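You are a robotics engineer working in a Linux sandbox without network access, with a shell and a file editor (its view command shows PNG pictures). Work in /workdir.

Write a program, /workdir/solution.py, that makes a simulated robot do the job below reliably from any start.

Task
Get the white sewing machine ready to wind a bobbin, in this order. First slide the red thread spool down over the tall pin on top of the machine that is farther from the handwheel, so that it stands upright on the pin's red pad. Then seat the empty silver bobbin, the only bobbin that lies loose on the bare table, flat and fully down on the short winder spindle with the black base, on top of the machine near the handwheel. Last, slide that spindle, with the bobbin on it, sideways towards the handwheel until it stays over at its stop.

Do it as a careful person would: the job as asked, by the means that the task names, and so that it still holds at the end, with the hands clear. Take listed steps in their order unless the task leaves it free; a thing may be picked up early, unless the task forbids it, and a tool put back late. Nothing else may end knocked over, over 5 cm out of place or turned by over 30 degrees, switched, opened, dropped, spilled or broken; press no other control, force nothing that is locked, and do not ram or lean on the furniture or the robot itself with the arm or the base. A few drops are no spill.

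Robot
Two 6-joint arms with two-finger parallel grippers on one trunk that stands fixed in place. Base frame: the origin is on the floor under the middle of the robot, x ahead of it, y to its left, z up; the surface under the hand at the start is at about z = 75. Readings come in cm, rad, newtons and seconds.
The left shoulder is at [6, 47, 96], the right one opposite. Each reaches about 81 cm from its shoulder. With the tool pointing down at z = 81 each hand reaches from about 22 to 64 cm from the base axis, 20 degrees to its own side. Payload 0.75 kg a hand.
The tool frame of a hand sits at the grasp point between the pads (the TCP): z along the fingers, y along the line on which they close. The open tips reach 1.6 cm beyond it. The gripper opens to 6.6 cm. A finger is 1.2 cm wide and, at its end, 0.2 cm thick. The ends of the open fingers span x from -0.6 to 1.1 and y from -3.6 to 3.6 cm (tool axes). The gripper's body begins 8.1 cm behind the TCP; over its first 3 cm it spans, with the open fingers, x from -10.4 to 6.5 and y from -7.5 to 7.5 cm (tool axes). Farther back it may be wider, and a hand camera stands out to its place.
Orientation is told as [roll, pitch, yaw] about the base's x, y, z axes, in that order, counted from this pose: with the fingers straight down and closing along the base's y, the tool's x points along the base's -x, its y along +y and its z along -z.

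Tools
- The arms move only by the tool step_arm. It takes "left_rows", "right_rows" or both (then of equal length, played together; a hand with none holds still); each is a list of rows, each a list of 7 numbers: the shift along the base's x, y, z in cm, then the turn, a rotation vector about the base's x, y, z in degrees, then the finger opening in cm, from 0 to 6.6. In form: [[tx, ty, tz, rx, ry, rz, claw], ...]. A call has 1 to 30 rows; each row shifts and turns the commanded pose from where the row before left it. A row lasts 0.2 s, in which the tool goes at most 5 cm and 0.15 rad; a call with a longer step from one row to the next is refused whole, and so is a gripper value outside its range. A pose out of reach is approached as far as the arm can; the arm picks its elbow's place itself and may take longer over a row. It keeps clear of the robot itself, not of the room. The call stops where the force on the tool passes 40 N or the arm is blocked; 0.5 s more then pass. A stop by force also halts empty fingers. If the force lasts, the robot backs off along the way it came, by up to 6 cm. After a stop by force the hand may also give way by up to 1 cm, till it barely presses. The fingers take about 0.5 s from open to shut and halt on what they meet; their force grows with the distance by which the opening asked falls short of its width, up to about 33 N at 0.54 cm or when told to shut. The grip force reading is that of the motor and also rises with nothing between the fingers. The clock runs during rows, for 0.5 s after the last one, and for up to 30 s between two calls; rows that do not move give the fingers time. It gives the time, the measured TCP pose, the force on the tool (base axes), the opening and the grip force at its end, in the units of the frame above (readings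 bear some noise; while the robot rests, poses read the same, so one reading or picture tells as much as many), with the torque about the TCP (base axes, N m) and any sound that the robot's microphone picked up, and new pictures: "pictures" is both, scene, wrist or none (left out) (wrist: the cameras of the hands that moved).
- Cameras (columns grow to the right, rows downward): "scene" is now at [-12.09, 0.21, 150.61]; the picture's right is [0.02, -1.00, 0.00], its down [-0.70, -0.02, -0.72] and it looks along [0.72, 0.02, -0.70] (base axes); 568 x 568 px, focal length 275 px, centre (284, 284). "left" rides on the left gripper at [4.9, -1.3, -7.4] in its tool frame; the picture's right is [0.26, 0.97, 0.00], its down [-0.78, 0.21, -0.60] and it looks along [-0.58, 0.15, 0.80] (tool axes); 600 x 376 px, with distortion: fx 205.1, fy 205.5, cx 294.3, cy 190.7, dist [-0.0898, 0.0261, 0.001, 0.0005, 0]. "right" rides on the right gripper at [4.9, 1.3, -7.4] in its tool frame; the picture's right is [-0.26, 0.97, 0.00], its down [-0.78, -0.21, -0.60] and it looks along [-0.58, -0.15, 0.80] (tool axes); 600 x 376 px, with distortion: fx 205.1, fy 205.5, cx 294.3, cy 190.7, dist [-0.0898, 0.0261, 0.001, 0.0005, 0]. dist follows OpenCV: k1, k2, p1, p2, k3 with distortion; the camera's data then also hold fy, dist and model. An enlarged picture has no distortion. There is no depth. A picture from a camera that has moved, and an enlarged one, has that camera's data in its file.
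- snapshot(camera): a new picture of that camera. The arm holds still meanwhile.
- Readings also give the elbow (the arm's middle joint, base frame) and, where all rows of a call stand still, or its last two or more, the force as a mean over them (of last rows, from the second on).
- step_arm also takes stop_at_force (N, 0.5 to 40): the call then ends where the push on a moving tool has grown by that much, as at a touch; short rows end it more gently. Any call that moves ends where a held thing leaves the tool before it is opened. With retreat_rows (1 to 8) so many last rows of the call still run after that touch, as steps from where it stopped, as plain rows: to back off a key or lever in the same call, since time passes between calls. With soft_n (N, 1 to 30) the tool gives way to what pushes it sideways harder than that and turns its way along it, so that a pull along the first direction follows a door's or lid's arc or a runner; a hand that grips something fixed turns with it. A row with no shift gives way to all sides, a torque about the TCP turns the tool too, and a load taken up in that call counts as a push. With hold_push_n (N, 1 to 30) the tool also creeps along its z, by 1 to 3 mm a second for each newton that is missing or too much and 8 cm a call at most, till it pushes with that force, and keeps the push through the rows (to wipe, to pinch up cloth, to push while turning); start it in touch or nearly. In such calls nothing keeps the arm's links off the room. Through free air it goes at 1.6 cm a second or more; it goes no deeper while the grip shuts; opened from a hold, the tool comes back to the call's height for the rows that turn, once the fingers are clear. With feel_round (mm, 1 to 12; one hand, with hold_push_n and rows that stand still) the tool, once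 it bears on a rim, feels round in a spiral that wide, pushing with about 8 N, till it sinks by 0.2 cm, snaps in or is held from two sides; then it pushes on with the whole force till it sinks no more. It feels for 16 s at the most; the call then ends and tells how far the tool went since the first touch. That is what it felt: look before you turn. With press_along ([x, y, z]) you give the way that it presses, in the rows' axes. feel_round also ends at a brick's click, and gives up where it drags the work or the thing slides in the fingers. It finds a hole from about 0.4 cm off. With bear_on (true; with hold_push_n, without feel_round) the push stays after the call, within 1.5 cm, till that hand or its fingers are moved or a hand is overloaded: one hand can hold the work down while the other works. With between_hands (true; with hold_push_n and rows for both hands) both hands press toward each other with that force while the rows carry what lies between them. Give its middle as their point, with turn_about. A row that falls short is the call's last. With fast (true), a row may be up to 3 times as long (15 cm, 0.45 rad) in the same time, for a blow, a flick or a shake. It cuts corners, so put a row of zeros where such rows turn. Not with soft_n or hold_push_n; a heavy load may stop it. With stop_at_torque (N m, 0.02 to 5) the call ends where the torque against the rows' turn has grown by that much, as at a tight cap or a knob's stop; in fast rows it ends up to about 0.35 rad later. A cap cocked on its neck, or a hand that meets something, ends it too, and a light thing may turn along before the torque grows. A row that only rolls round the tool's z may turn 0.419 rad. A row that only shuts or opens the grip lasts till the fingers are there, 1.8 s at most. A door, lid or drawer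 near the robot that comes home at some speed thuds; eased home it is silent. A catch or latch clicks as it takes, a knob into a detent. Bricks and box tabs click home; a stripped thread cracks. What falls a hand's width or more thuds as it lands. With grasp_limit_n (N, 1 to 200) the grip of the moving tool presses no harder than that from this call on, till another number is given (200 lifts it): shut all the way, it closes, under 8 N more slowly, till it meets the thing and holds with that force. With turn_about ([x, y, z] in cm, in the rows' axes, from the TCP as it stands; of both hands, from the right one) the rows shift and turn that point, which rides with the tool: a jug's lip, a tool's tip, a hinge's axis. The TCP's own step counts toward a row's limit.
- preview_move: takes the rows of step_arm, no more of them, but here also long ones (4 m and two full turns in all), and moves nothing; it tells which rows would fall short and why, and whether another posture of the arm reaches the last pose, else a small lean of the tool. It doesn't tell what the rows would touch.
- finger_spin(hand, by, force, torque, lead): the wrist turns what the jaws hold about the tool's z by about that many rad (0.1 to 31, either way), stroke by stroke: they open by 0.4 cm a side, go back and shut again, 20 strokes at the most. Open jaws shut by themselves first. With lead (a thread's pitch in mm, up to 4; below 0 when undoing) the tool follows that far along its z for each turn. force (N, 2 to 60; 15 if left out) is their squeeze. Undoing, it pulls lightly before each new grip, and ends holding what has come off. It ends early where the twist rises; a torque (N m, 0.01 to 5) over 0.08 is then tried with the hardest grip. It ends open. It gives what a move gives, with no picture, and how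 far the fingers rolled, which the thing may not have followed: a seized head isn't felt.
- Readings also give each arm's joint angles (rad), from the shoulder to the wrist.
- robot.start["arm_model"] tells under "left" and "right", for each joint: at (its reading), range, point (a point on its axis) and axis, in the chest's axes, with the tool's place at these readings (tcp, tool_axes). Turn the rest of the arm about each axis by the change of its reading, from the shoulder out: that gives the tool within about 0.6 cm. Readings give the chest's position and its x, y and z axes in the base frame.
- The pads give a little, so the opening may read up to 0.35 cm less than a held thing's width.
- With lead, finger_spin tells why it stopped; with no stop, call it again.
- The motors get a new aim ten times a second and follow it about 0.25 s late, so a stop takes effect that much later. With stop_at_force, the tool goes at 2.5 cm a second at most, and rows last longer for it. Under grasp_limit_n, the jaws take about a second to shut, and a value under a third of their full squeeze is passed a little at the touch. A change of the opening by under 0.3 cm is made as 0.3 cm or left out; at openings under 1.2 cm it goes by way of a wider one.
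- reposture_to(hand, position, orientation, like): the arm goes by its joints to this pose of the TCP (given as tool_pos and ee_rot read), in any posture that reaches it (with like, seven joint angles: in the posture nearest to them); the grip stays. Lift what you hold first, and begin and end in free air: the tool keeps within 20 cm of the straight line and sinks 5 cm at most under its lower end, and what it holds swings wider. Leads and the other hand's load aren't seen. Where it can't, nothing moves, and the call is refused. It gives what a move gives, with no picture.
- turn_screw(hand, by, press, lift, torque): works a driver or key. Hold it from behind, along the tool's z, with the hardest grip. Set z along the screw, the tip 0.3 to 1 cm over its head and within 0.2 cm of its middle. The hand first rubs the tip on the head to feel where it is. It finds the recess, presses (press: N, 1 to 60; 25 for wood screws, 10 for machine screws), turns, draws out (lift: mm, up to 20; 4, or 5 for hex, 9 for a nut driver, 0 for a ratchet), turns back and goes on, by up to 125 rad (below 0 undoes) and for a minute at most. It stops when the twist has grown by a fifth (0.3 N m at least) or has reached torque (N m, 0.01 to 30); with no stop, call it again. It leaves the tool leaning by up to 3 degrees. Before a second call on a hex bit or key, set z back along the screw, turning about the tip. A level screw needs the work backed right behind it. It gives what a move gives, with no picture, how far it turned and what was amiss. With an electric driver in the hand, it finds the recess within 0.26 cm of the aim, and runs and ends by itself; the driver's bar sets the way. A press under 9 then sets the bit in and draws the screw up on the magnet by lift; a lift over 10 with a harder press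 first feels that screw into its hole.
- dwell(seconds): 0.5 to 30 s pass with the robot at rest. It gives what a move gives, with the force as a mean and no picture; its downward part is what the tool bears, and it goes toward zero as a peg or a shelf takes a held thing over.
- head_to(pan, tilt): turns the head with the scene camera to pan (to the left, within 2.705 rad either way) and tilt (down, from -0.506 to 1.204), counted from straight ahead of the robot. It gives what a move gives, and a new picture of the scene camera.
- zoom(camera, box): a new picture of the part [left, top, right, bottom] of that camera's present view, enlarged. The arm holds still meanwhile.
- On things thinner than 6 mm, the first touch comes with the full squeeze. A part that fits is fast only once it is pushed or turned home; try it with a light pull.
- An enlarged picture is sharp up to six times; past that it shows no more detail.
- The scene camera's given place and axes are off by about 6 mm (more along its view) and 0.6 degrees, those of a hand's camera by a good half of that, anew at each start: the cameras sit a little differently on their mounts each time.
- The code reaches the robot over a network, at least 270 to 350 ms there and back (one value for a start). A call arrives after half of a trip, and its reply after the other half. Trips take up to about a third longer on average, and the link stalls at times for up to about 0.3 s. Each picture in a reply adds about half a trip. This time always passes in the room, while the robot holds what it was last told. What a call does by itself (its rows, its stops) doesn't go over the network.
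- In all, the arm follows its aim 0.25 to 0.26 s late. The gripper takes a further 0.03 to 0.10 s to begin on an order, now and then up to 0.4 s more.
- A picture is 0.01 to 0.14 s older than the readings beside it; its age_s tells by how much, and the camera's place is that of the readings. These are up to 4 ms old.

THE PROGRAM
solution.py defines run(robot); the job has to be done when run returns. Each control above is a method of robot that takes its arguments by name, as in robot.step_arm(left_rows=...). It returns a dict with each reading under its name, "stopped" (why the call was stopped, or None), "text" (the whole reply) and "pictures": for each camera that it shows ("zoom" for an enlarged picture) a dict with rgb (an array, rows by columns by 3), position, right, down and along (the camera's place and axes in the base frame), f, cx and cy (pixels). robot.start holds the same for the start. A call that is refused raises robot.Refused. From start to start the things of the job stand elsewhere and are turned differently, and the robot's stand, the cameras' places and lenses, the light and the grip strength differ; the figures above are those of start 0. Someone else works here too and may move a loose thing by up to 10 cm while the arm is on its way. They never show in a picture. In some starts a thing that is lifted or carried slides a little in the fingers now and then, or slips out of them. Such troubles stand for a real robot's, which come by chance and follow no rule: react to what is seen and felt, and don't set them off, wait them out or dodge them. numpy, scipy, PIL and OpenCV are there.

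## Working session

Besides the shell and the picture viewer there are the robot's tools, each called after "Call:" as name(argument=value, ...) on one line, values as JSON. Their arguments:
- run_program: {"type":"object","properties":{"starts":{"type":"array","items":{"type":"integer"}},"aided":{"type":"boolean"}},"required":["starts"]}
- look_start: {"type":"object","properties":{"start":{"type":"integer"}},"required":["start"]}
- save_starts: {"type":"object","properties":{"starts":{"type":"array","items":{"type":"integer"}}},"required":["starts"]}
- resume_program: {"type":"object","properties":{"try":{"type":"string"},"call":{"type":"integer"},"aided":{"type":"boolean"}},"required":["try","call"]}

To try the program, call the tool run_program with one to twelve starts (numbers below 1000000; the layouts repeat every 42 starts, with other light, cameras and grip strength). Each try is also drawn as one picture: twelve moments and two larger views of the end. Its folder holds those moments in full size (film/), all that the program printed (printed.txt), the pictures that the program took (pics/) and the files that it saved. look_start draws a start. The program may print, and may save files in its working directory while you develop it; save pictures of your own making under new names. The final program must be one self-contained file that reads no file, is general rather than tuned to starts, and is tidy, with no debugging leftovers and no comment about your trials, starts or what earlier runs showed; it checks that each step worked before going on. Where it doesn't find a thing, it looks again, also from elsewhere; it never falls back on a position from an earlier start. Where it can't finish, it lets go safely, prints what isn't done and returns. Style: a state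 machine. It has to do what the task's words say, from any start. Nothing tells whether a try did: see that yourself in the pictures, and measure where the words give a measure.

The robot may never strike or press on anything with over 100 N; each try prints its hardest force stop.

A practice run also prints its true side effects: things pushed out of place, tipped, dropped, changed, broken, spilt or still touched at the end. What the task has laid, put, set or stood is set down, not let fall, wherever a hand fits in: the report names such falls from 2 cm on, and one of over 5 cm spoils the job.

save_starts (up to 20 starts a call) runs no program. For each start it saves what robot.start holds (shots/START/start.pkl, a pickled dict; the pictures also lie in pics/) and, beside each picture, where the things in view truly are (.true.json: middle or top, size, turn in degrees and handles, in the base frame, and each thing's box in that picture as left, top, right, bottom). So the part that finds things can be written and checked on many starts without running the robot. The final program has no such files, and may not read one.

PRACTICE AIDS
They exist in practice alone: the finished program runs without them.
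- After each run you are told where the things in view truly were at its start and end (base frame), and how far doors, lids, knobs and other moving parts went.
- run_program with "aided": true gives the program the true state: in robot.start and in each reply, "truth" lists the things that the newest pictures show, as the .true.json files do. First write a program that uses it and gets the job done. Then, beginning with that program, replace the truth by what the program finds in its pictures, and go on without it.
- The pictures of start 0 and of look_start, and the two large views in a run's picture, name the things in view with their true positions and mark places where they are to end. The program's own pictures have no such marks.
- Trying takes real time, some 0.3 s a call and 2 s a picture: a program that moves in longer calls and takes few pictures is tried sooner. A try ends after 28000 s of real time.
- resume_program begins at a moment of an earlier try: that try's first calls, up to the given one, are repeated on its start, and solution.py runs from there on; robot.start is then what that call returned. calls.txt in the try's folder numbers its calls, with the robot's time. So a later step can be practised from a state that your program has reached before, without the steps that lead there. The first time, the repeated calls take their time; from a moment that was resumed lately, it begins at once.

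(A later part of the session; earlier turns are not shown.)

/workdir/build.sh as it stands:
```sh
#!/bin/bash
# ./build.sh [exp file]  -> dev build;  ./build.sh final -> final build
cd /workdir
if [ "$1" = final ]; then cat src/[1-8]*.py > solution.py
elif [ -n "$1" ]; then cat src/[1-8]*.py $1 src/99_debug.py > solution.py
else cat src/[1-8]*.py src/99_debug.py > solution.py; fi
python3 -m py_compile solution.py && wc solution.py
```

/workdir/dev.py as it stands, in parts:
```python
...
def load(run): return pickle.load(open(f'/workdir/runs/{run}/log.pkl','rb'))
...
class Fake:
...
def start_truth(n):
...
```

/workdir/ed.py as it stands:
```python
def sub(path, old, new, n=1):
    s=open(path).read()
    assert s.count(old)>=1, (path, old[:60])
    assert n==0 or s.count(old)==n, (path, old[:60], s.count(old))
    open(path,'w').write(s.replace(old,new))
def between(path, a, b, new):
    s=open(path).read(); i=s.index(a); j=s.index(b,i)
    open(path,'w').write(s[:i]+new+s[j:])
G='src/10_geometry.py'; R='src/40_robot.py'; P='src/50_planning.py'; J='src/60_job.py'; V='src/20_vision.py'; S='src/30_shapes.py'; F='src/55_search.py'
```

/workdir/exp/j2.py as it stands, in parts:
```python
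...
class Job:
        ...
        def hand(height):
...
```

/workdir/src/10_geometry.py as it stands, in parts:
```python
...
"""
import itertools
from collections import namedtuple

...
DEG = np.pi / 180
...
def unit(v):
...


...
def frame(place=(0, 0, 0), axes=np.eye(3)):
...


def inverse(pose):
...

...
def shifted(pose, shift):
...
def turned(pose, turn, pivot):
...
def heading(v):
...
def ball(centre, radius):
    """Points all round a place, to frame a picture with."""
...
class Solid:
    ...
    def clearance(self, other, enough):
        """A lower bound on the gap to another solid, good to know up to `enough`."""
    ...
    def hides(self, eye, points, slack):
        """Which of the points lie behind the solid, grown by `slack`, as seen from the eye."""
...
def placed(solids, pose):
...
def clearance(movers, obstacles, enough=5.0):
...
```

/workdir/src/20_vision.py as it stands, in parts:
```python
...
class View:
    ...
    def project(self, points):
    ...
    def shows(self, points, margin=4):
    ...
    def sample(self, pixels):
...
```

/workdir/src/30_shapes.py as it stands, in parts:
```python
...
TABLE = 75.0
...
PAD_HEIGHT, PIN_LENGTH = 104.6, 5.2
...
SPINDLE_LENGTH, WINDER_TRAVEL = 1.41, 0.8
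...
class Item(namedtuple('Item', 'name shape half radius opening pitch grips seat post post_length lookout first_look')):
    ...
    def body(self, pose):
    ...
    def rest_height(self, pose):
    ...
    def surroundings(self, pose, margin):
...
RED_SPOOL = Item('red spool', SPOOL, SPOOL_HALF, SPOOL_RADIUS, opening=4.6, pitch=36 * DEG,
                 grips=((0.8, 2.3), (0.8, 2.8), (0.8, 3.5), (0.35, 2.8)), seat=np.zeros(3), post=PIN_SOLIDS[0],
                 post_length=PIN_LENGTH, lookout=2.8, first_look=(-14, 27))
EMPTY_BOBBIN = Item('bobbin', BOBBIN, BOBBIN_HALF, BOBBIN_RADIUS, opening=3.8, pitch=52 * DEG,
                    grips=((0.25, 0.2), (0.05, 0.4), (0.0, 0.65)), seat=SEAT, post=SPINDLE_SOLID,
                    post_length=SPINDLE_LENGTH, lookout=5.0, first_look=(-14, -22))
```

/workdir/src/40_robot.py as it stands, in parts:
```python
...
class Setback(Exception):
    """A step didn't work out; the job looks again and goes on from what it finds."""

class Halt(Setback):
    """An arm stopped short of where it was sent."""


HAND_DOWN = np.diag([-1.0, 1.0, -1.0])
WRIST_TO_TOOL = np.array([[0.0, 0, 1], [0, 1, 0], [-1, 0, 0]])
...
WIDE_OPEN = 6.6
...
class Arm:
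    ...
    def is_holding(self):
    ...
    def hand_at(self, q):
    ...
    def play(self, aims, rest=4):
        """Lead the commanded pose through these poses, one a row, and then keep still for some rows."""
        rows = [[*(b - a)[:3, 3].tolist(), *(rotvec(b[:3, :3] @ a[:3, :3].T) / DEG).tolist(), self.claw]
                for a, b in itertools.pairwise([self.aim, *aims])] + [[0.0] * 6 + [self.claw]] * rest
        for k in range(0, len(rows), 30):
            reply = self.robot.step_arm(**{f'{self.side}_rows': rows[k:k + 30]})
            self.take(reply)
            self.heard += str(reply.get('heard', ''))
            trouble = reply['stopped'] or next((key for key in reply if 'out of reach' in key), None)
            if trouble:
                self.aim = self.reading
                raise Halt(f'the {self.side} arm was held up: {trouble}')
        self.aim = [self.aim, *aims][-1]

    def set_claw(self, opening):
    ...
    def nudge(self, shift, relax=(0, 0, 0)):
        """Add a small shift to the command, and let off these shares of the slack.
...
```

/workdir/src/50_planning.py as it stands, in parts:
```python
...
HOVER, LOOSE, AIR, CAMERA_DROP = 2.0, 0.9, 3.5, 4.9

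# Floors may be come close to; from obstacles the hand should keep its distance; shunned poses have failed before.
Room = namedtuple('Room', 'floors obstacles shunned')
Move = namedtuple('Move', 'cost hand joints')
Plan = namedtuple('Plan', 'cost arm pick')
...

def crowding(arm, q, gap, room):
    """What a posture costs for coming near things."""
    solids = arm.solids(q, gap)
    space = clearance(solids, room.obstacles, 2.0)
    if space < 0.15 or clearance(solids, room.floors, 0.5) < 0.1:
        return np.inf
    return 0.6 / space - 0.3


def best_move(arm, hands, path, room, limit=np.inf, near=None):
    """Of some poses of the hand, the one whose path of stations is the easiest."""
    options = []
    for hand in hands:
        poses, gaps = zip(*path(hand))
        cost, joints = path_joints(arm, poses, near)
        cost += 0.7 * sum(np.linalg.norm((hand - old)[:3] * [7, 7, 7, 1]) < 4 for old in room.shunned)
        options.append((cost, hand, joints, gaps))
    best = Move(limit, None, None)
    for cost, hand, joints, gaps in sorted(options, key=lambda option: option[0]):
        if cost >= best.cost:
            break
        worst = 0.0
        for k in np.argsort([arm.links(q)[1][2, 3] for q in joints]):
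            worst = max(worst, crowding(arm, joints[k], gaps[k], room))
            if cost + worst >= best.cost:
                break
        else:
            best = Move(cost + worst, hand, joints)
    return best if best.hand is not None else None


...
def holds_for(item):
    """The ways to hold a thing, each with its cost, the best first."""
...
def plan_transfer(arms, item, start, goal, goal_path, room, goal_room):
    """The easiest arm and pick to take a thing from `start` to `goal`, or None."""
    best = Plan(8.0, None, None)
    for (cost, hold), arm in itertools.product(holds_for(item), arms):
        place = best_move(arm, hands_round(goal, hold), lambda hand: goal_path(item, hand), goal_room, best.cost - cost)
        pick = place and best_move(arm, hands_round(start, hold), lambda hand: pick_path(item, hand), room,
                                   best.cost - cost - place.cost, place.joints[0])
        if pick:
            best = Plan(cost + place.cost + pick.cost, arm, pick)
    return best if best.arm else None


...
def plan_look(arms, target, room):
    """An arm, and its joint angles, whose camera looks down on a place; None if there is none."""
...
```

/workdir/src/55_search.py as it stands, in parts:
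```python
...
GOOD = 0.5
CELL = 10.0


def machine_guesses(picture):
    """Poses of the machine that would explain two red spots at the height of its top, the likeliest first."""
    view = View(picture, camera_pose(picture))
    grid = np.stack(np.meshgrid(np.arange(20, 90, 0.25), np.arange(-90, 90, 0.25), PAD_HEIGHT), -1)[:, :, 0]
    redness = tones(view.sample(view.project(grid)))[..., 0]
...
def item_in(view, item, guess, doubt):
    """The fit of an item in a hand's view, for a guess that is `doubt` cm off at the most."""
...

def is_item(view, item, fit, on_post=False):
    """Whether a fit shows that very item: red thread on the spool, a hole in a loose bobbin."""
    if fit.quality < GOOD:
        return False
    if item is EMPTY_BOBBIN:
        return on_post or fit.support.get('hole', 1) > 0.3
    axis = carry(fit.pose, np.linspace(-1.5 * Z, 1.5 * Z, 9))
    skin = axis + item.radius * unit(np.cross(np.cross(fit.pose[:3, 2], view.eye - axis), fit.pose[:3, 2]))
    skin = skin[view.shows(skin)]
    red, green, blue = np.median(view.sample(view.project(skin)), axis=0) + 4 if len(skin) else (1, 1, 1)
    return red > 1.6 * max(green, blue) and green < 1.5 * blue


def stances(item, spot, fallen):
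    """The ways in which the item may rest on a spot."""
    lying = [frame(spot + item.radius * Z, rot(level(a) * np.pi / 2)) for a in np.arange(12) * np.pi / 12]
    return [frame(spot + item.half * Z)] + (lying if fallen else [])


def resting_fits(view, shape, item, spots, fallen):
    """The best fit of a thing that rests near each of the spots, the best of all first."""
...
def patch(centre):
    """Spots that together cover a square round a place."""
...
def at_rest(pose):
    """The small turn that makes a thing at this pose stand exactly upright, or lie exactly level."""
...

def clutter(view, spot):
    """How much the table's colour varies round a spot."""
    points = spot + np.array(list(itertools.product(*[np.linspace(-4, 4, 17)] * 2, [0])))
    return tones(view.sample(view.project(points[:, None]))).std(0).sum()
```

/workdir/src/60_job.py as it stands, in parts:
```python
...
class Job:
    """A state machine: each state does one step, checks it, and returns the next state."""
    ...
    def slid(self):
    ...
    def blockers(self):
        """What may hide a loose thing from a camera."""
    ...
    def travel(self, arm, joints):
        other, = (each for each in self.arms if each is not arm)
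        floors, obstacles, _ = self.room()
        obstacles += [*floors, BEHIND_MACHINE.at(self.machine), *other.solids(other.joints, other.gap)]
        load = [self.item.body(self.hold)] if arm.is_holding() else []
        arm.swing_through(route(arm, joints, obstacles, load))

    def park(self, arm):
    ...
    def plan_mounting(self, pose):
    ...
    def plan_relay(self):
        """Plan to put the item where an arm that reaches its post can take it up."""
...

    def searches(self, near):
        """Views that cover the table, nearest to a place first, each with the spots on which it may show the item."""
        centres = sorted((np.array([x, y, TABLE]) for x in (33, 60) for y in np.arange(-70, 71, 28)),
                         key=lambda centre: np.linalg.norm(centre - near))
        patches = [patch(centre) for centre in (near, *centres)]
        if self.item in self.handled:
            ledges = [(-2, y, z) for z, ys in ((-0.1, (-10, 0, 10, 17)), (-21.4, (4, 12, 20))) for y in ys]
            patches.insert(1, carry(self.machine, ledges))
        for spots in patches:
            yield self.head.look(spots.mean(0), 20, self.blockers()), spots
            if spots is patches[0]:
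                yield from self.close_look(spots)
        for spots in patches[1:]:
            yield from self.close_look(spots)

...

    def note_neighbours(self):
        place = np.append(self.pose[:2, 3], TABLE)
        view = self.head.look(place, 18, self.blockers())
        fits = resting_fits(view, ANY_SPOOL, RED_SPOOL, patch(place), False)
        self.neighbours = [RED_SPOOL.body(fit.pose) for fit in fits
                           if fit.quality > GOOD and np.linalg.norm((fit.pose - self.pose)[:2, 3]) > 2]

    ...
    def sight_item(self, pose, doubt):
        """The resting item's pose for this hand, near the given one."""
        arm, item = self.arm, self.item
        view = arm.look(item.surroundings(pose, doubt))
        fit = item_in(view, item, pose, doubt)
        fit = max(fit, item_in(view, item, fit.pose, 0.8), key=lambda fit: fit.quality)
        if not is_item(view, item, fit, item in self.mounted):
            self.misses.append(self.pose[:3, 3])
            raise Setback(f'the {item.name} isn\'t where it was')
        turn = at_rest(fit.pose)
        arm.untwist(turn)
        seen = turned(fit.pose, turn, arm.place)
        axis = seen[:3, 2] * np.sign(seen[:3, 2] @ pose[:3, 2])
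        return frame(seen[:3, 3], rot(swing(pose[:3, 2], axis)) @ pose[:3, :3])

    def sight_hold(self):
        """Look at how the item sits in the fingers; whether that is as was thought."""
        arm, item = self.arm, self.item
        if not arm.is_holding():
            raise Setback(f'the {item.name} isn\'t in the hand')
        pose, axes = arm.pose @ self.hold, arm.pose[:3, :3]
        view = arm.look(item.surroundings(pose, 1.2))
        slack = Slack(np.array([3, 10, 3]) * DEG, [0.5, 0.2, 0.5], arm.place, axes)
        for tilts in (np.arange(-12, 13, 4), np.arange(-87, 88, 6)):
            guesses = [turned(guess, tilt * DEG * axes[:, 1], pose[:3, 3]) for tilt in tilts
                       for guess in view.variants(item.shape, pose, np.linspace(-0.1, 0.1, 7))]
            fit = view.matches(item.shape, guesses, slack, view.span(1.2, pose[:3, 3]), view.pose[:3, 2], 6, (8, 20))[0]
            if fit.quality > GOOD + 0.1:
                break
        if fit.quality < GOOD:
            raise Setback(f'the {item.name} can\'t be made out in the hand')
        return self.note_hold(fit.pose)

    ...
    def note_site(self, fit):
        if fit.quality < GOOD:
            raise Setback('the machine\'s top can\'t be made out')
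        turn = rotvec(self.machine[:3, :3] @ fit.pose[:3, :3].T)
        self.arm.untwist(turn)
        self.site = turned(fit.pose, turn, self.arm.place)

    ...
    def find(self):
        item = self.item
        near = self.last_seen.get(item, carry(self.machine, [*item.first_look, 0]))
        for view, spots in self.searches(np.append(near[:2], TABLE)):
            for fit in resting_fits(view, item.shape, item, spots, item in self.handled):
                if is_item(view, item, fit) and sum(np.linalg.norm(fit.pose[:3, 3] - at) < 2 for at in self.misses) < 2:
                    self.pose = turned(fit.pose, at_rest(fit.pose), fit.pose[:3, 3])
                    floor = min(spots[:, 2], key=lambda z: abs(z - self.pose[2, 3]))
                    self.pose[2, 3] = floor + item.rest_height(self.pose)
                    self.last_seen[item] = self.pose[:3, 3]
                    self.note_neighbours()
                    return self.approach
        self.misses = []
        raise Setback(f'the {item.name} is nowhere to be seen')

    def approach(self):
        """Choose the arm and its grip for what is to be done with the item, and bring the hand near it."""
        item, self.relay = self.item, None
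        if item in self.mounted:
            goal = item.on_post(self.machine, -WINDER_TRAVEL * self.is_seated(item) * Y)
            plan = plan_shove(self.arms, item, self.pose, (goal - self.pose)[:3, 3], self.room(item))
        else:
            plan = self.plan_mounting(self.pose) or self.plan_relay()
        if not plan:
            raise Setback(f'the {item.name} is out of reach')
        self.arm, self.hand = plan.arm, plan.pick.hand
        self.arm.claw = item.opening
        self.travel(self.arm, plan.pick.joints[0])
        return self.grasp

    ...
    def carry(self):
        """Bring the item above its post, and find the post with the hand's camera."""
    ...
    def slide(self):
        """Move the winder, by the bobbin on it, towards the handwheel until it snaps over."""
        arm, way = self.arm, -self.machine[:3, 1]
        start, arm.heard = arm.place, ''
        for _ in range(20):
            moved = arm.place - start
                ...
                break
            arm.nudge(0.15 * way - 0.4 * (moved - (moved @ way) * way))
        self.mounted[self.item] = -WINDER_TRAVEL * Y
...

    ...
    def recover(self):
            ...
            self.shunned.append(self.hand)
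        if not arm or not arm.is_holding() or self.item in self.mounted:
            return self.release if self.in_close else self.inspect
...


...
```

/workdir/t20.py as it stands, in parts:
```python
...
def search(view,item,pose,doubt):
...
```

View /workdir/view/a.png

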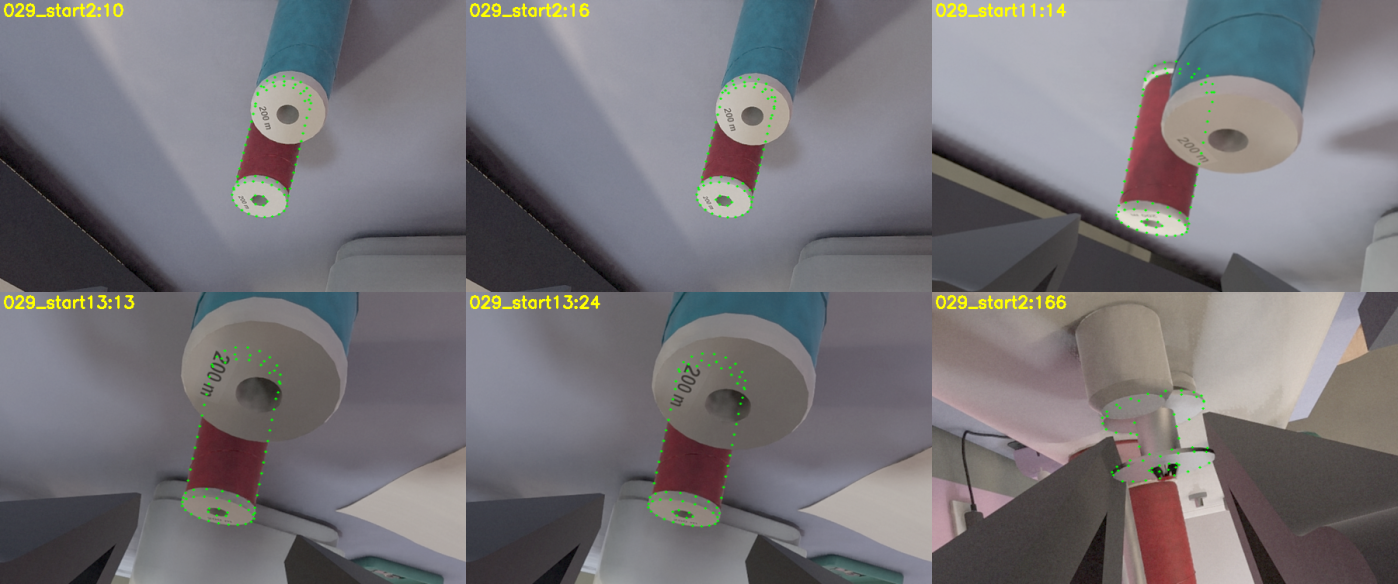

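```bash
cd /workdir && python3 - <<'EOF'
from ed import *
# --- exceptions
between(R,'class Halt(Setback):','HAND_DOWN =','''class Unclear(Setback):
    """A picture doesn't show well enough what it should."""


''')
sub(R,'raise Halt(','raise Setback(')
sub(G,'import itertools\n','import contextlib\nimport itertools\n')
# --- acceptance
between(F,'def is_item(','def stances(','''def is_item(view, item, fit, on_post=False):
    """Whether a fit shows that very item: red thread on the spool, one clear hole in a loose bobbin."""
    if fit.quality < GOOD:
        return False
    if item is EMPTY_BOBBIN:
        return on_post or fit.quality + fit.support.get('hole', fit.quality) > 1.25
    axis = carry(fit.pose, np.linspace(-1.7 * Z, 1.7 * Z, 15))
    skin = axis + item.radius * unit(np.cross(np.cross(fit.pose[:3, 2], view.eye - axis), fit.pose[:3, 2]))
    skin = skin[view.shows(skin)]
    if not len(skin):
        return False
    red, green, blue = view.sample(view.project(skin)).T + 4
    return np.mean((red > 1.6 * np.maximum(green, blue)) & (green < 1.5 * blue)) > 0.35


''')
sub(F,'''def clutter(''','''def grounded(item, pose, pivot, floors):
    """A seen pose, brought to rest by a turn about the pivot and a shift along the line to it."""
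    pose = turned(pose, at_rest(pose), pivot)
    line = pose[:3, 3] - pivot
    return shifted(pose, line * min(floors + item.rest_height(pose) - pose[2, 3], key=abs) / line[2])


def clutter(''')
sub(F,'''CELL = 10.0
''','''CELL = 10.0

# In the machine's frame: where on the table and on the machine a loose thing is looked for, and how far back at most.
TABLE_CENTRES = [(x, y, TABLE - PAD_HEIGHT) for x, ys in ((-19, (-56, -28, 0, 28, 56)), (2, (-34, 42))) for y in ys]
LEDGES = [(-2, y, z) for z, ys in ((-0.1, (-10, 0, 10, 17)), (-21.4, (4, 12, 20))) for y in ys]
BACKMOST = 11.0
''')
# --- planning: free sight
sub(P,'''# Floors may be come close to; from obstacles the hand should keep its distance; shunned poses have failed before.
Room = namedtuple('Room', 'floors obstacles shunned')''','''# Floors may be come close to; from obstacles the hand should keep its distance; shunned poses have failed before;
# the hand's camera should have a free view of the watched points.
Room = namedtuple('Room', 'floors obstacles shunned watched', defaults=[()])''')
between(P,'def crowding(','def best_move(','''def crowding(arm, q, gap, room):
    """What a posture costs for coming near things, and for having them in the camera's way."""
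    solids = arm.solids(q, gap)
    space = clearance(solids, room.obstacles, 2.0)
    if space < 0.15 or clearance(solids, room.floors, 0.5) < 0.1:
        return np.inf
    cost = 0.6 / space - 0.3
    if len(room.watched):
        eye = (arm.hand_at(q) @ arm.mount)[:3, 3]
        cost += 1.5 * np.any([solid.hides(eye, room.watched, 0.4) for solid in room.obstacles], axis=0).mean()
    return cost


''')
sub(P,'''    best = Plan(8.0, None, None)
    for (cost, hold), arm in itertools.product(holds_for(item), arms):
        place =''','''    best = Plan(8.0, None, None)
    room = room._replace(watched=carry(start, np.linspace(-item.half * Z, item.half * Z, 5)))
    for (cost, hold), arm in itertools.product(holds_for(item), arms):
        place =''')
sub(J,'floors, obstacles, _ = self.room()','floors, obstacles, *_ = self.room()')
# --- search
between(J,'    def searches(self, near):','    def note_neighbours(','''    def search(self, near):
        """Poses at which the item is seen to rest, near a place first. The hands look where the head finds none."""
        centres = sorted(carry(self.machine, TABLE_CENTRES), key=lambda centre: np.linalg.norm(centre - near))
        yield from self.head_look(patch(near))
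        if self.item in self.handled:
            yield from self.head_look(carry(self.machine, LEDGES))
        yield from self.close_look(patch(near))
        for look, centre in itertools.product((self.head_look, self.close_look), centres):
            yield from look(patch(centre))

    def head_look(self, spots):
        item, view = self.item, self.head.look(spots.mean(0), 20, self.blockers())
        for fit in resting_fits(view, item.shape, item, spots, item in self.handled):
            if is_item(view, item, fit):
                yield grounded(item, turned(fit.pose, at_rest(fit.pose), fit.pose[:3, 3]), view.eye, spots[:, 2])

    def close_look(self, spots):
        item, look = self.item, plan_look(self.arms, spots.mean(0), self.room())
        if not look:
            return
        self.arm, joints = look
        self.travel(self.arm, joints)
        view, place = self.arm.look(np.vstack([ball(spot, 5) for spot in spots])), self.arm.place
        self.park(self.arm)
        for rough in resting_fits(view, item.shape, item, spots, item in self.handled)[:4]:
            fit = item_in(view, item, rough.pose, 3.0)
            if is_item(view, item, fit):
                yield grounded(item, fit.pose, place, spots[:, 2])

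''')
between(J,'        for view, spots in self.searches(','        self.misses = []\n        raise','''        for pose in self.search(np.append(near[:2], TABLE)):
            place = pose[:3, 3]
            missed = sum(np.linalg.norm(place - at) < 2 for at in self.misses)
            if carry(inverse(self.machine), place)[0] < BACKMOST and missed < 3:
                self.pose, self.last_seen[item] = pose, place
                self.note_neighbours()
                return self.approach
''')
sub(J,'''        view = arm.look(item.surroundings(pose, doubt))
''','''        neighbours = placed(self.neighbours, frame((pose - self.pose)[:3, 3])) if doubt < 2 else ()
        view = arm.look(item.surroundings(pose, doubt), neighbours)
''')
sub(J,'''        if not plan:
            raise''','''        if not plan:
            self.misses.append(self.pose[:3, 3])
            raise''')
sub(J,"raise Setback(f'the {item.name} can\\'t be made out in the hand')","raise Unclear(f'the {item.name} can\\'t be made out in the hand')")
sub(J,"raise Setback('the machine\\'s top can\\'t be made out')","raise Unclear('the machine\\'s top can\\'t be made out')")
sub(J,'''        arm, item = self.arm, self.item
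        self.sight_hold()
        spot =''','''        arm, item = self.arm, self.item
        with contextlib.suppress(Unclear):
            self.sight_hold()
        spot =''')
between(J,"        start, arm.heard = arm.place, ''","            arm.nudge(0.15 * way",'''        start, arm.heard, since_click = arm.place, '', 0
        for _ in range(20):
            moved, since_click = arm.place - start, since_click + ('click' in arm.heard)
            if since_click > 2 or self.slid() + moved @ way > WINDER_TRAVEL - 0.08 * since_click:
                break
''')
sub(J,'''        if not arm or not arm.is_holding() or self.item''','''        if arm and arm.claw == 0:
            arm.set_claw(0)
            if not arm.is_holding():
                arm.claw, self.last_seen[self.item] = WIDE_OPEN, arm.place
        if not arm or not arm.is_holding() or self.item''')
EOF
grep -n "def back_off" -A10 src/60_job.py; cat t4.py
```

```text
213:    def back_off(self):
214-        """Let go, and draw the hand back from what it is near."""
215-        arm, self.in_close = self.arm, False
216-        if arm.claw == 0:
217-            arm.nudge(np.zeros(3), relax=(1, 1, 1))
218-            arm.set_claw(2 * self.item.radius + LOOSE)
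219-        arm.glide(backed(arm.pose, 3, 1))
220-        arm.glide(backed(arm.pose, 3, 3))
221-
222-    # ---- the states
223-
from dev import *
import time
from multiprocessing import Pool
def one(n):
    st=pickle.load(open(f'shots/{n}/start.pkl','rb')); job=Job(Fake(st))
    M,sp,bo,teal=start_truth(n); out=f'{n:2d}'; job.machine=M; job.neighbours=[RED_SPOOL.body(frame(teal))]
    az=lambda h:heading(M[:3,:3].T@h[:3,2])/DEG
    for item,p in ((RED_SPOOL,sp),(EMPTY_BOBBIN,bo)):
        if item is EMPTY_BOBBIN: job.mounted[RED_SPOOL]=np.zeros(3)
        if p is None: out+=' unseen'; continue
        t=time.time(); pose=frame([*p[:2],75+item.half])
        P=plan_transfer(job.arms,item,pose,item.on_post(M),place_path,job.room(),job.room(item))
        if P is None: out+=f' | {item.name} NONE {p[:2]} {time.time()-t:.1f}s'; continue
        hold=inverse(P.pick.hand)@pose
        pl=best_move(P.arm,hands_round(item.on_post(M),hold),lambda h:place_path(item,h),job.room(item),near=P.pick.joints[-1])
        out+=f' | {P.arm.side[0]} c{P.cost:.1f} p{np.arcsin(-P.pick.hand[2,2])/DEG:.0f} h{P.pick.hand[2,3]-75:.1f} pick{heading(P.pick.hand[:3,2])/DEG:4.0f} ({P.pick.cost:.1f}) put{az(pl.hand):4.0f} el{pl.joints[:,2].min():.2f} w{pl.joints[2,4]:.1f}'
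    t=time.time(); item=EMPTY_BOBBIN
    P=plan_shove(job.arms,item,item.on_post(M),-0.8*M[:3,1],job.room(item))
    out+=' | slide NONE' if P is None else f' | {P.arm.side[0]} c{P.cost:.1f} p{np.arcsin(-P.pick.hand[2,2])/DEG:.0f} h{P.pick.hand[2,3]-104.9:.1f} {az(P.pick.hand):4.0f} el{P.pick.joints[:,2].min():.2f}'
    return out
with Pool(2) as p: print('\n'.join(p.map(one,range(42))))
```

```bash
cd /workdir && python3 - <<'EOF'
from ed import *
sub(J,'arm.claw, self.last_seen[self.item] = WIDE_OPEN, arm.place','arm.claw, self.last_seen[self.item] = 2 * self.item.radius + LOOSE, arm.place')
sub(J,'''        self.arm, joints = look
''','''        self.arm, joints = look
        self.arm.claw = WIDE_OPEN
''')
EOF
cat > t22.py <<'EOF'
from dev import *
import time
from multiprocessing import Pool
def one(a):
    n,name,y=a
    st=pickle.load(open(f'shots/{n}/start.pkl','rb')); job=Job(Fake(st))
    M,sp,bo,teal=start_truth(n); out=f'{n} {name} y{y:4d}'; job.machine=M; job.neighbours=[RED_SPOOL.body(frame(teal))]
    item=job.item=RED_SPOOL if name=='sp' else EMPTY_BOBBIN
    if name=='bo': job.mounted[RED_SPOOL]=np.zeros(3)
    job.bare_spots=lambda:carry(M,[[-18,0,-29.6],[-18,-10,-29.6],[-18,10,-29.6]])
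    for x in (17,18.5,20,21.5,23,25):
        job.pose=frame([x,y,75+item.half]); job.relay=None; t=time.time()
        P=job.plan_mounting(job.pose) or job.plan_relay()
        out+=f' | {x}: '+('NONE' if P is None else f'{"R" if job.relay is not None else ""}{P.arm.side[0]} c{P.cost:.1f} p{np.arcsin(-P.pick.hand[2,2])/DEG:.0f} a{heading(P.pick.hand[:3,1])/DEG-90:.0f}')+f' {time.time()-t:.0f}s'
    return out
with Pool(2) as p: print('\n'.join(p.map(one,[(1,'bo',-30),(1,'bo',-22),(1,'bo',-12),(2,'bo',-3),(1,'sp',14),(1,'sp',24),(1,'sp',34),(2,'sp',44)],1)))
EOF
time python3 t22.py; time python3 t4.py | cut -c1-170
```

```text
1 bo y -30 | 17: NONE 16s | 18.5: NONE 16s | 20: r c1.8 p52 a-180 1s | 21.5: r c1.0 p52 a-200 1s | 23: r c0.9 p52 a-210 1s | 25: r c0.8 p52 a-210 1s
1 bo y -22 | 17: NONE 17s | 18.5: NONE 17s | 20: r c1.7 p60 a-180 1s | 21.5: r c0.8 p52 a-200 1s | 23: r c0.8 p52 a-210 1s | 25: r c0.8 p52 a-220 1s
1 bo y -12 | 17: NONE 17s | 18.5: NONE 17s | 20: r c6.2 p70 a-180 3s | 21.5: r c3.2 p70 a-180 2s | 23: r c4.5 p36 a-240 2s | 25: r c4.5 p60 a-250 2s
2 bo y  -3 | 17: NONE 13s | 18.5: NONE 12s | 20: NONE 12s | 21.5: r c4.8 p36 a-230 2s | 23: r c3.0 p32 a-240 2s | 25: r c3.3 p46 a-250 2s
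1 sp y  14 | 17: NONE 13s | 18.5: NONE 13s | 20: Rl c4.4 p60 a-180 10s | 21.5: l c2.2 p36 a-130 2s | 23: l c2.7 p36 a-120 2s | 25: r c7.0 p52 a-250 3s
1 sp y  24 | 17: NONE 13s | 18.5: NONE 13s | 20: l c2.8 p41 a-170 2s | 21.5: l c1.4 p36 a-160 1s | 23: l c1.1 p36 a-130 1s | 25: l c1.0 p36 a-120 1s
1 sp y  34 | 17: NONE 12s | 18.5: NONE 12s | 20: l c2.3 p36 a-180 2s | 21.5: l c1.5 p36 a-160 1s | 23: l c1.2 p36 a-150 1s | 25: l c1.2 p36 a-150 1s
2 sp y  44 | 17: NONE 18s | 18.5: NONE 18s | 20: NONE 17s | 21.5: l c2.3 p46 a-150 1s | 23: l c1.6 p41 a-140 1s | 25: l c1.3 p46 a-120 1s
 0 | l c2.2 p41 h4.0 pick  50 (1.4) put -50 el0.79 w0.8 | r c0.8 p52 h2.0 pick 140 (0.5) put  90 el1.03 w1.2 | r c0.4 p46 h2.0   90 el1.10
 1 | l c1.2 p36 h4.0 pick  20 (1.0) put -50 el0.97 w0.7 | r c0.8 p52 h2.0 pick 140 (0.6) put  90 el1.03 w1.2 | r c0.4 p46 h2.0   90 el1.10
 2 | l c1.8 p46 h4.1 pick  30 (1.5) put -40 el1.15 w0.9 | r c1.0 p41 h1.9 pick 150 (0.4) put  90 el0.97 w1.1 | r c0.7 p41 h1.9   90 el0.94
 3 | l c2.3 p32 h3.9 pick  20 (2.1) put -30 el0.98 w0.7 | r c0.7 p52 h2.0 pick 140 (0.4) put  90 el1.03 w1.2 | r c0.4 p46 h2.0   90 el1.10
 4 | r c1.4 p36 h4.0 pick 110 (0.8) put  10 el0.94 w1.0 | r c0.8 p52 h2.0 pick 150 (0.5) put  80 el1.03 w1.2 | r c0.6 p41 h1.9   90 el1.04
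 5 | l c0.8 p36 h4.0 pick  80 (0.6) put -40 el1.00 w0.7 | r c1.2 p46 h2.0 pick 140 (0.5) put  70 el1.01 w1.0 | r c0.8 p41 h1.9   80 el1.03
 6 | l c1.7 p41 h4.0 pick  20 (1.0) put -50 el0.79 w0.8 | r c0.7 p52 h2.0 pick 150 (0.5) put  90 el1.03 w1.2 | r c0.4 p46 h2.0   90 el1.10
 7 | l c0.7 p32 h3.9 pick  80 (0.6) put -20 el1.01 w0.7 | l c2.5 p36 h2.1 pick -30 (0.7) put -40 el0.93 w0.7 | r c1.8 p28 h1.7   80 el0.96
 8 | l c1.3 p28 h3.8 pick  90 (0.7) put -30 el0.89 w0.6 | r c1.0 p52 h2.0 pick 120 (0.5) put  70 el0.98 w1.1 | r c0.7 p46 h2.0   80 el1.00
 9 | l c0.8 p36 h4.0 pick -90 (0.6) put -30 el0.95 w0.7 | r c2.8 p36 h2.3 pick 120 (0.4) put  60 el0.91 w0.7 | r c1.8 p28 h1.7   80 el0.96
10 | l c1.4 p36 h4.0 pick-120 (1.2) put -60 el0.96 w0.7 | r c0.7 p52 h2.0 pick 130 (0.5) put  90 el1.03 w1.2 | r c0.4 p46 h2.0   90 el1.10
11 | l c1.3 p46 h4.1 pick  50 (1.1) put -40 el1.15 w0.9 | r c1.0 p46 h2.0 pick 140 (0.4) put  80 el0.94 w1.0 | r c0.7 p41 h1.9   90 el0.94
12 | l c1.5 p36 h4.0 pick-110 (1.3) put -60 el0.96 w0.7 | r c0.8 p52 h2.0 pick 150 (0.5) put  90 el1.03 w1.2 | r c0.4 p46 h2.0   90 el1.10
13 | l c1.6 p52 h4.1 pick -70 (1.0) put -50 el0.97 w1.0 | r c1.2 p46 h2.0 pick 100 (0.6) put  80 el0.94 w1.0 | r c0.7 p41 h1.9   90 el0.94
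14 | l c1.0 p36 h4.0 pick  40 (0.8) put -40 el1.00 w0.7 | r c1.2 p46 h2.0 pick 110 (0.5) put  70 el1.01 w1.0 | r c0.8 p41 h1.9   80 el1.03
15 | r c2.6 p36 h4.5 pick  80 (1.6) put  10 el0.91 w1.0 | r c0.8 p52 h2.0 pick 140 (0.5) put  80 el1.03 w1.2 | r c0.6 p41 h1.9   90 el1.04
16 | l c0.8 p41 h4.0 pick  90 (0.6) put -30 el1.18 w0.7 | l c1.9 p46 h2.2 pick -20 (0.3) put -40 el1.08 w0.8 | l c2.8 p36 h2.3  -40 el1.43
17 | l c1.4 p36 h4.0 pick-100 (1.2) put -60 el0.96 w0.7 | r c0.7 p52 h2.0 pick 150 (0.5) put  90 el1.03 w1.2 | r c0.4 p46 h2.0   90 el1.10
18 | l c1.4 p28 h3.8 pick-130 (0.8) put -30 el0.89 w0.6 | r c0.9 p46 h2.0 pick 150 (0.5) put  80 el1.06 w1.1 | r c0.7 p46 h2.0   80 el1.00
19 | l c1.0 p36 h4.0 pick  40 (0.8) put -40 el1.00 w0.7 | r c1.2 p46 h2.0 pick 150 (0.5) put  70 el1.01 w1.0 | r c0.8 p41 h1.9   80 el1.03
20 | l c1.1 p46 h4.1 pick  40 (0.9) put -40 el1.15 w0.9 | r c1.0 p41 h1.9 pick 170 (0.5) put  90 el0.97 w1.1 | r c0.7 p41 h1.9   90 el0.94
21 | r c0.7 p36 h4.0 pick -30 (0.4) put -20 el1.64 w1.3 | r c0.8 p52 h2.0 pick  60 (0.5) put  90 el1.56 w1.5 | r c0.4 p52 h2.0   90 el1.45
22 | l c1.2 p36 h4.0 pick-110 (1.0) put -60 el0.96 w0.7 | r c0.7 p52 h2.0 pick 140 (0.5) put  90 el1.03 w1.2 | r c0.4 p46 h2.0   90 el1.10
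23 | l c1.0 p36 h4.0 pick-120 (0.8) put -60 el0.96 w0.7 | r c0.7 p52 h2.0 pick 130 (0.5) put  90 el1.03 w1.2 | r c0.4 p46 h2.0   90 el1.10
24 | l c2.0 p24 h3.8 pick  40 (0.5) put -30 el0.74 w0.5 | r c3.2 p36 h2.3 pick 130 (0.4) put  60 el0.81 w0.8 | r c2.1 p32 h1.8   70 el0.91
25 | l c2.5 p24 h3.8 pick-130 (1.6) put -30 el0.86 w0.7 | r c0.7 p52 h2.0 pick 140 (0.5) put  90 el1.16 w1.3 | r c0.4 p52 h2.0   90 el1.05
26 | l c3.5 p24 h5.0 pick-150 (0.8) put -50 el0.71 w0.5 | r c0.8 p52 h2.0 pick 140 (0.5) put  80 el1.03 w1.2 | r c0.6 p41 h1.9   90 el1.04
27 | l c3.3 p24 h3.8 pick  50 (0.9) put -40 el0.73 w0.5 | r c0.9 p52 h2.0 pick 120 (0.5) put  80 el1.03 w1.2 | r c0.6 p41 h1.9   90 el1.04
28 | r c0.6 p36 h4.0 pick -10 (0.4) put -10 el1.23 w1.5 | r c1.3 p52 h2.0 pick-100 (1.1) put  90 el1.64 w1.1 | r c0.4 p52 h2.0   90 el1.55
29 | l c0.9 p36 h4.0 pick-100 (0.7) put -30 el0.95 w0.7 | r c2.8 p36 h2.3 pick 110 (0.4) put  60 el0.91 w0.7 | r c1.8 p28 h1.7   80 el0.96
30 | l c2.1 p24 h3.8 pick  40 (0.6) put -30 el0.74 w0.5 | r c3.2 p36 h2.3 pick 130 (0.4) put  60 el0.81 w0.8 | r c2.1 p32 h1.8   70 el0.91
31 | l c0.8 p41 h4.0 pick  80 (0.7) put -30 el1.25 w0.7 | l c2.4 p46 h2.2 pick -90 (0.9) put -40 el1.10 w0.8 | r c1.4 p32 h1.8   80 el0.96
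32 | l c0.9 p46 h4.1 pick-110 (0.6) put -50 el1.10 w0.9 | l c2.3 p46 h2.2 pick -10 (0.8) put -40 el1.10 w0.8 | r c1.4 p32 h1.8   80 el0.96
33 | l c1.6 p36 h4.0 pick -90 (1.4) put -60 el0.96 w0.7 | r c0.7 p52 h2.0 pick 150 (0.5) put  90 el1.03 w1.2 | r c0.4 p46 h2.0   90 el1.10
34 | l c2.3 p36 h4.0 pick -80 (2.1) put -60 el0.96 w0.7 | r c0.8 p52 h2.0 pick 150 (0.5) put  90 el1.03 w1.2 | r c0.4 p46 h2.0   90 el1.10
35 | l c3.0 p20 h4.2 pick  70 (0.6) put -30 el0.72 w0.6 | r c0.8 p52 h2.0 pick 140 (0.5) put  80 el1.03 w1.2 | r c0.6 p41 h1.9   90 el1.04
36 | l c2.3 p52 h4.1 pick-170 (1.7) put -50 el0.97 w1.0 | r c1.0 p46 h2.0 pick 140 (0.4) put  80 el0.94 w1.0 | r c0.7 p41 h1.9   90 el0.94
37 | r c1.7 p28 h3.8 pick  90 (1.3) put  -0 el0.97 w1.1 | r c0.8 p52 h2.0 pick 130 (0.5) put  80 el1.03 w1.2 | r c0.6 p41 h1.9   90 el1.04
38 | l c0.7 p36 h4.0 pick-120 (0.6) put -50 el0.99 w0.7 | r c1.2 p46 h2.0 pick 150 (0.4) put  70 el1.01 w1.0 | r c0.8 p41 h1.9   80 el1.03
39 | l c0.7 p32 h3.9 pick  90 (0.5) put -20 el0.97 w0.6 | bobbin NONE [ 51.9 -10.6] 0.7s | l c2.8 p36 h2.3  -40 el1.00
40 | l c1.2 p46 h4.1 pick-120 (1.0) put -50 el1.15 w0.9 | r c1.0 p41 h1.9 pick 150 (0.4) put  90 el0.97 w1.1 | r c0.7 p41 h1.9   90 el0.94
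41 | l c3.4 p24 h4.3 pick  40 (0.8) put -40 el0.70 w0.5 | r c0.9 p52 h2.0 pick 150 (0.5) put  80 el1.03 w1.2 | r c0.6 p41 h1.9   90 el1.04
real	2m59.901s
user	5m16.968s
sys	0m0.086s

real	0m49.856s
user	1m26.832s
sys	0m0.137s
```

```bash
cd /workdir && ./build.sh
```

```text
 1572  9527 77130 solution.py
```

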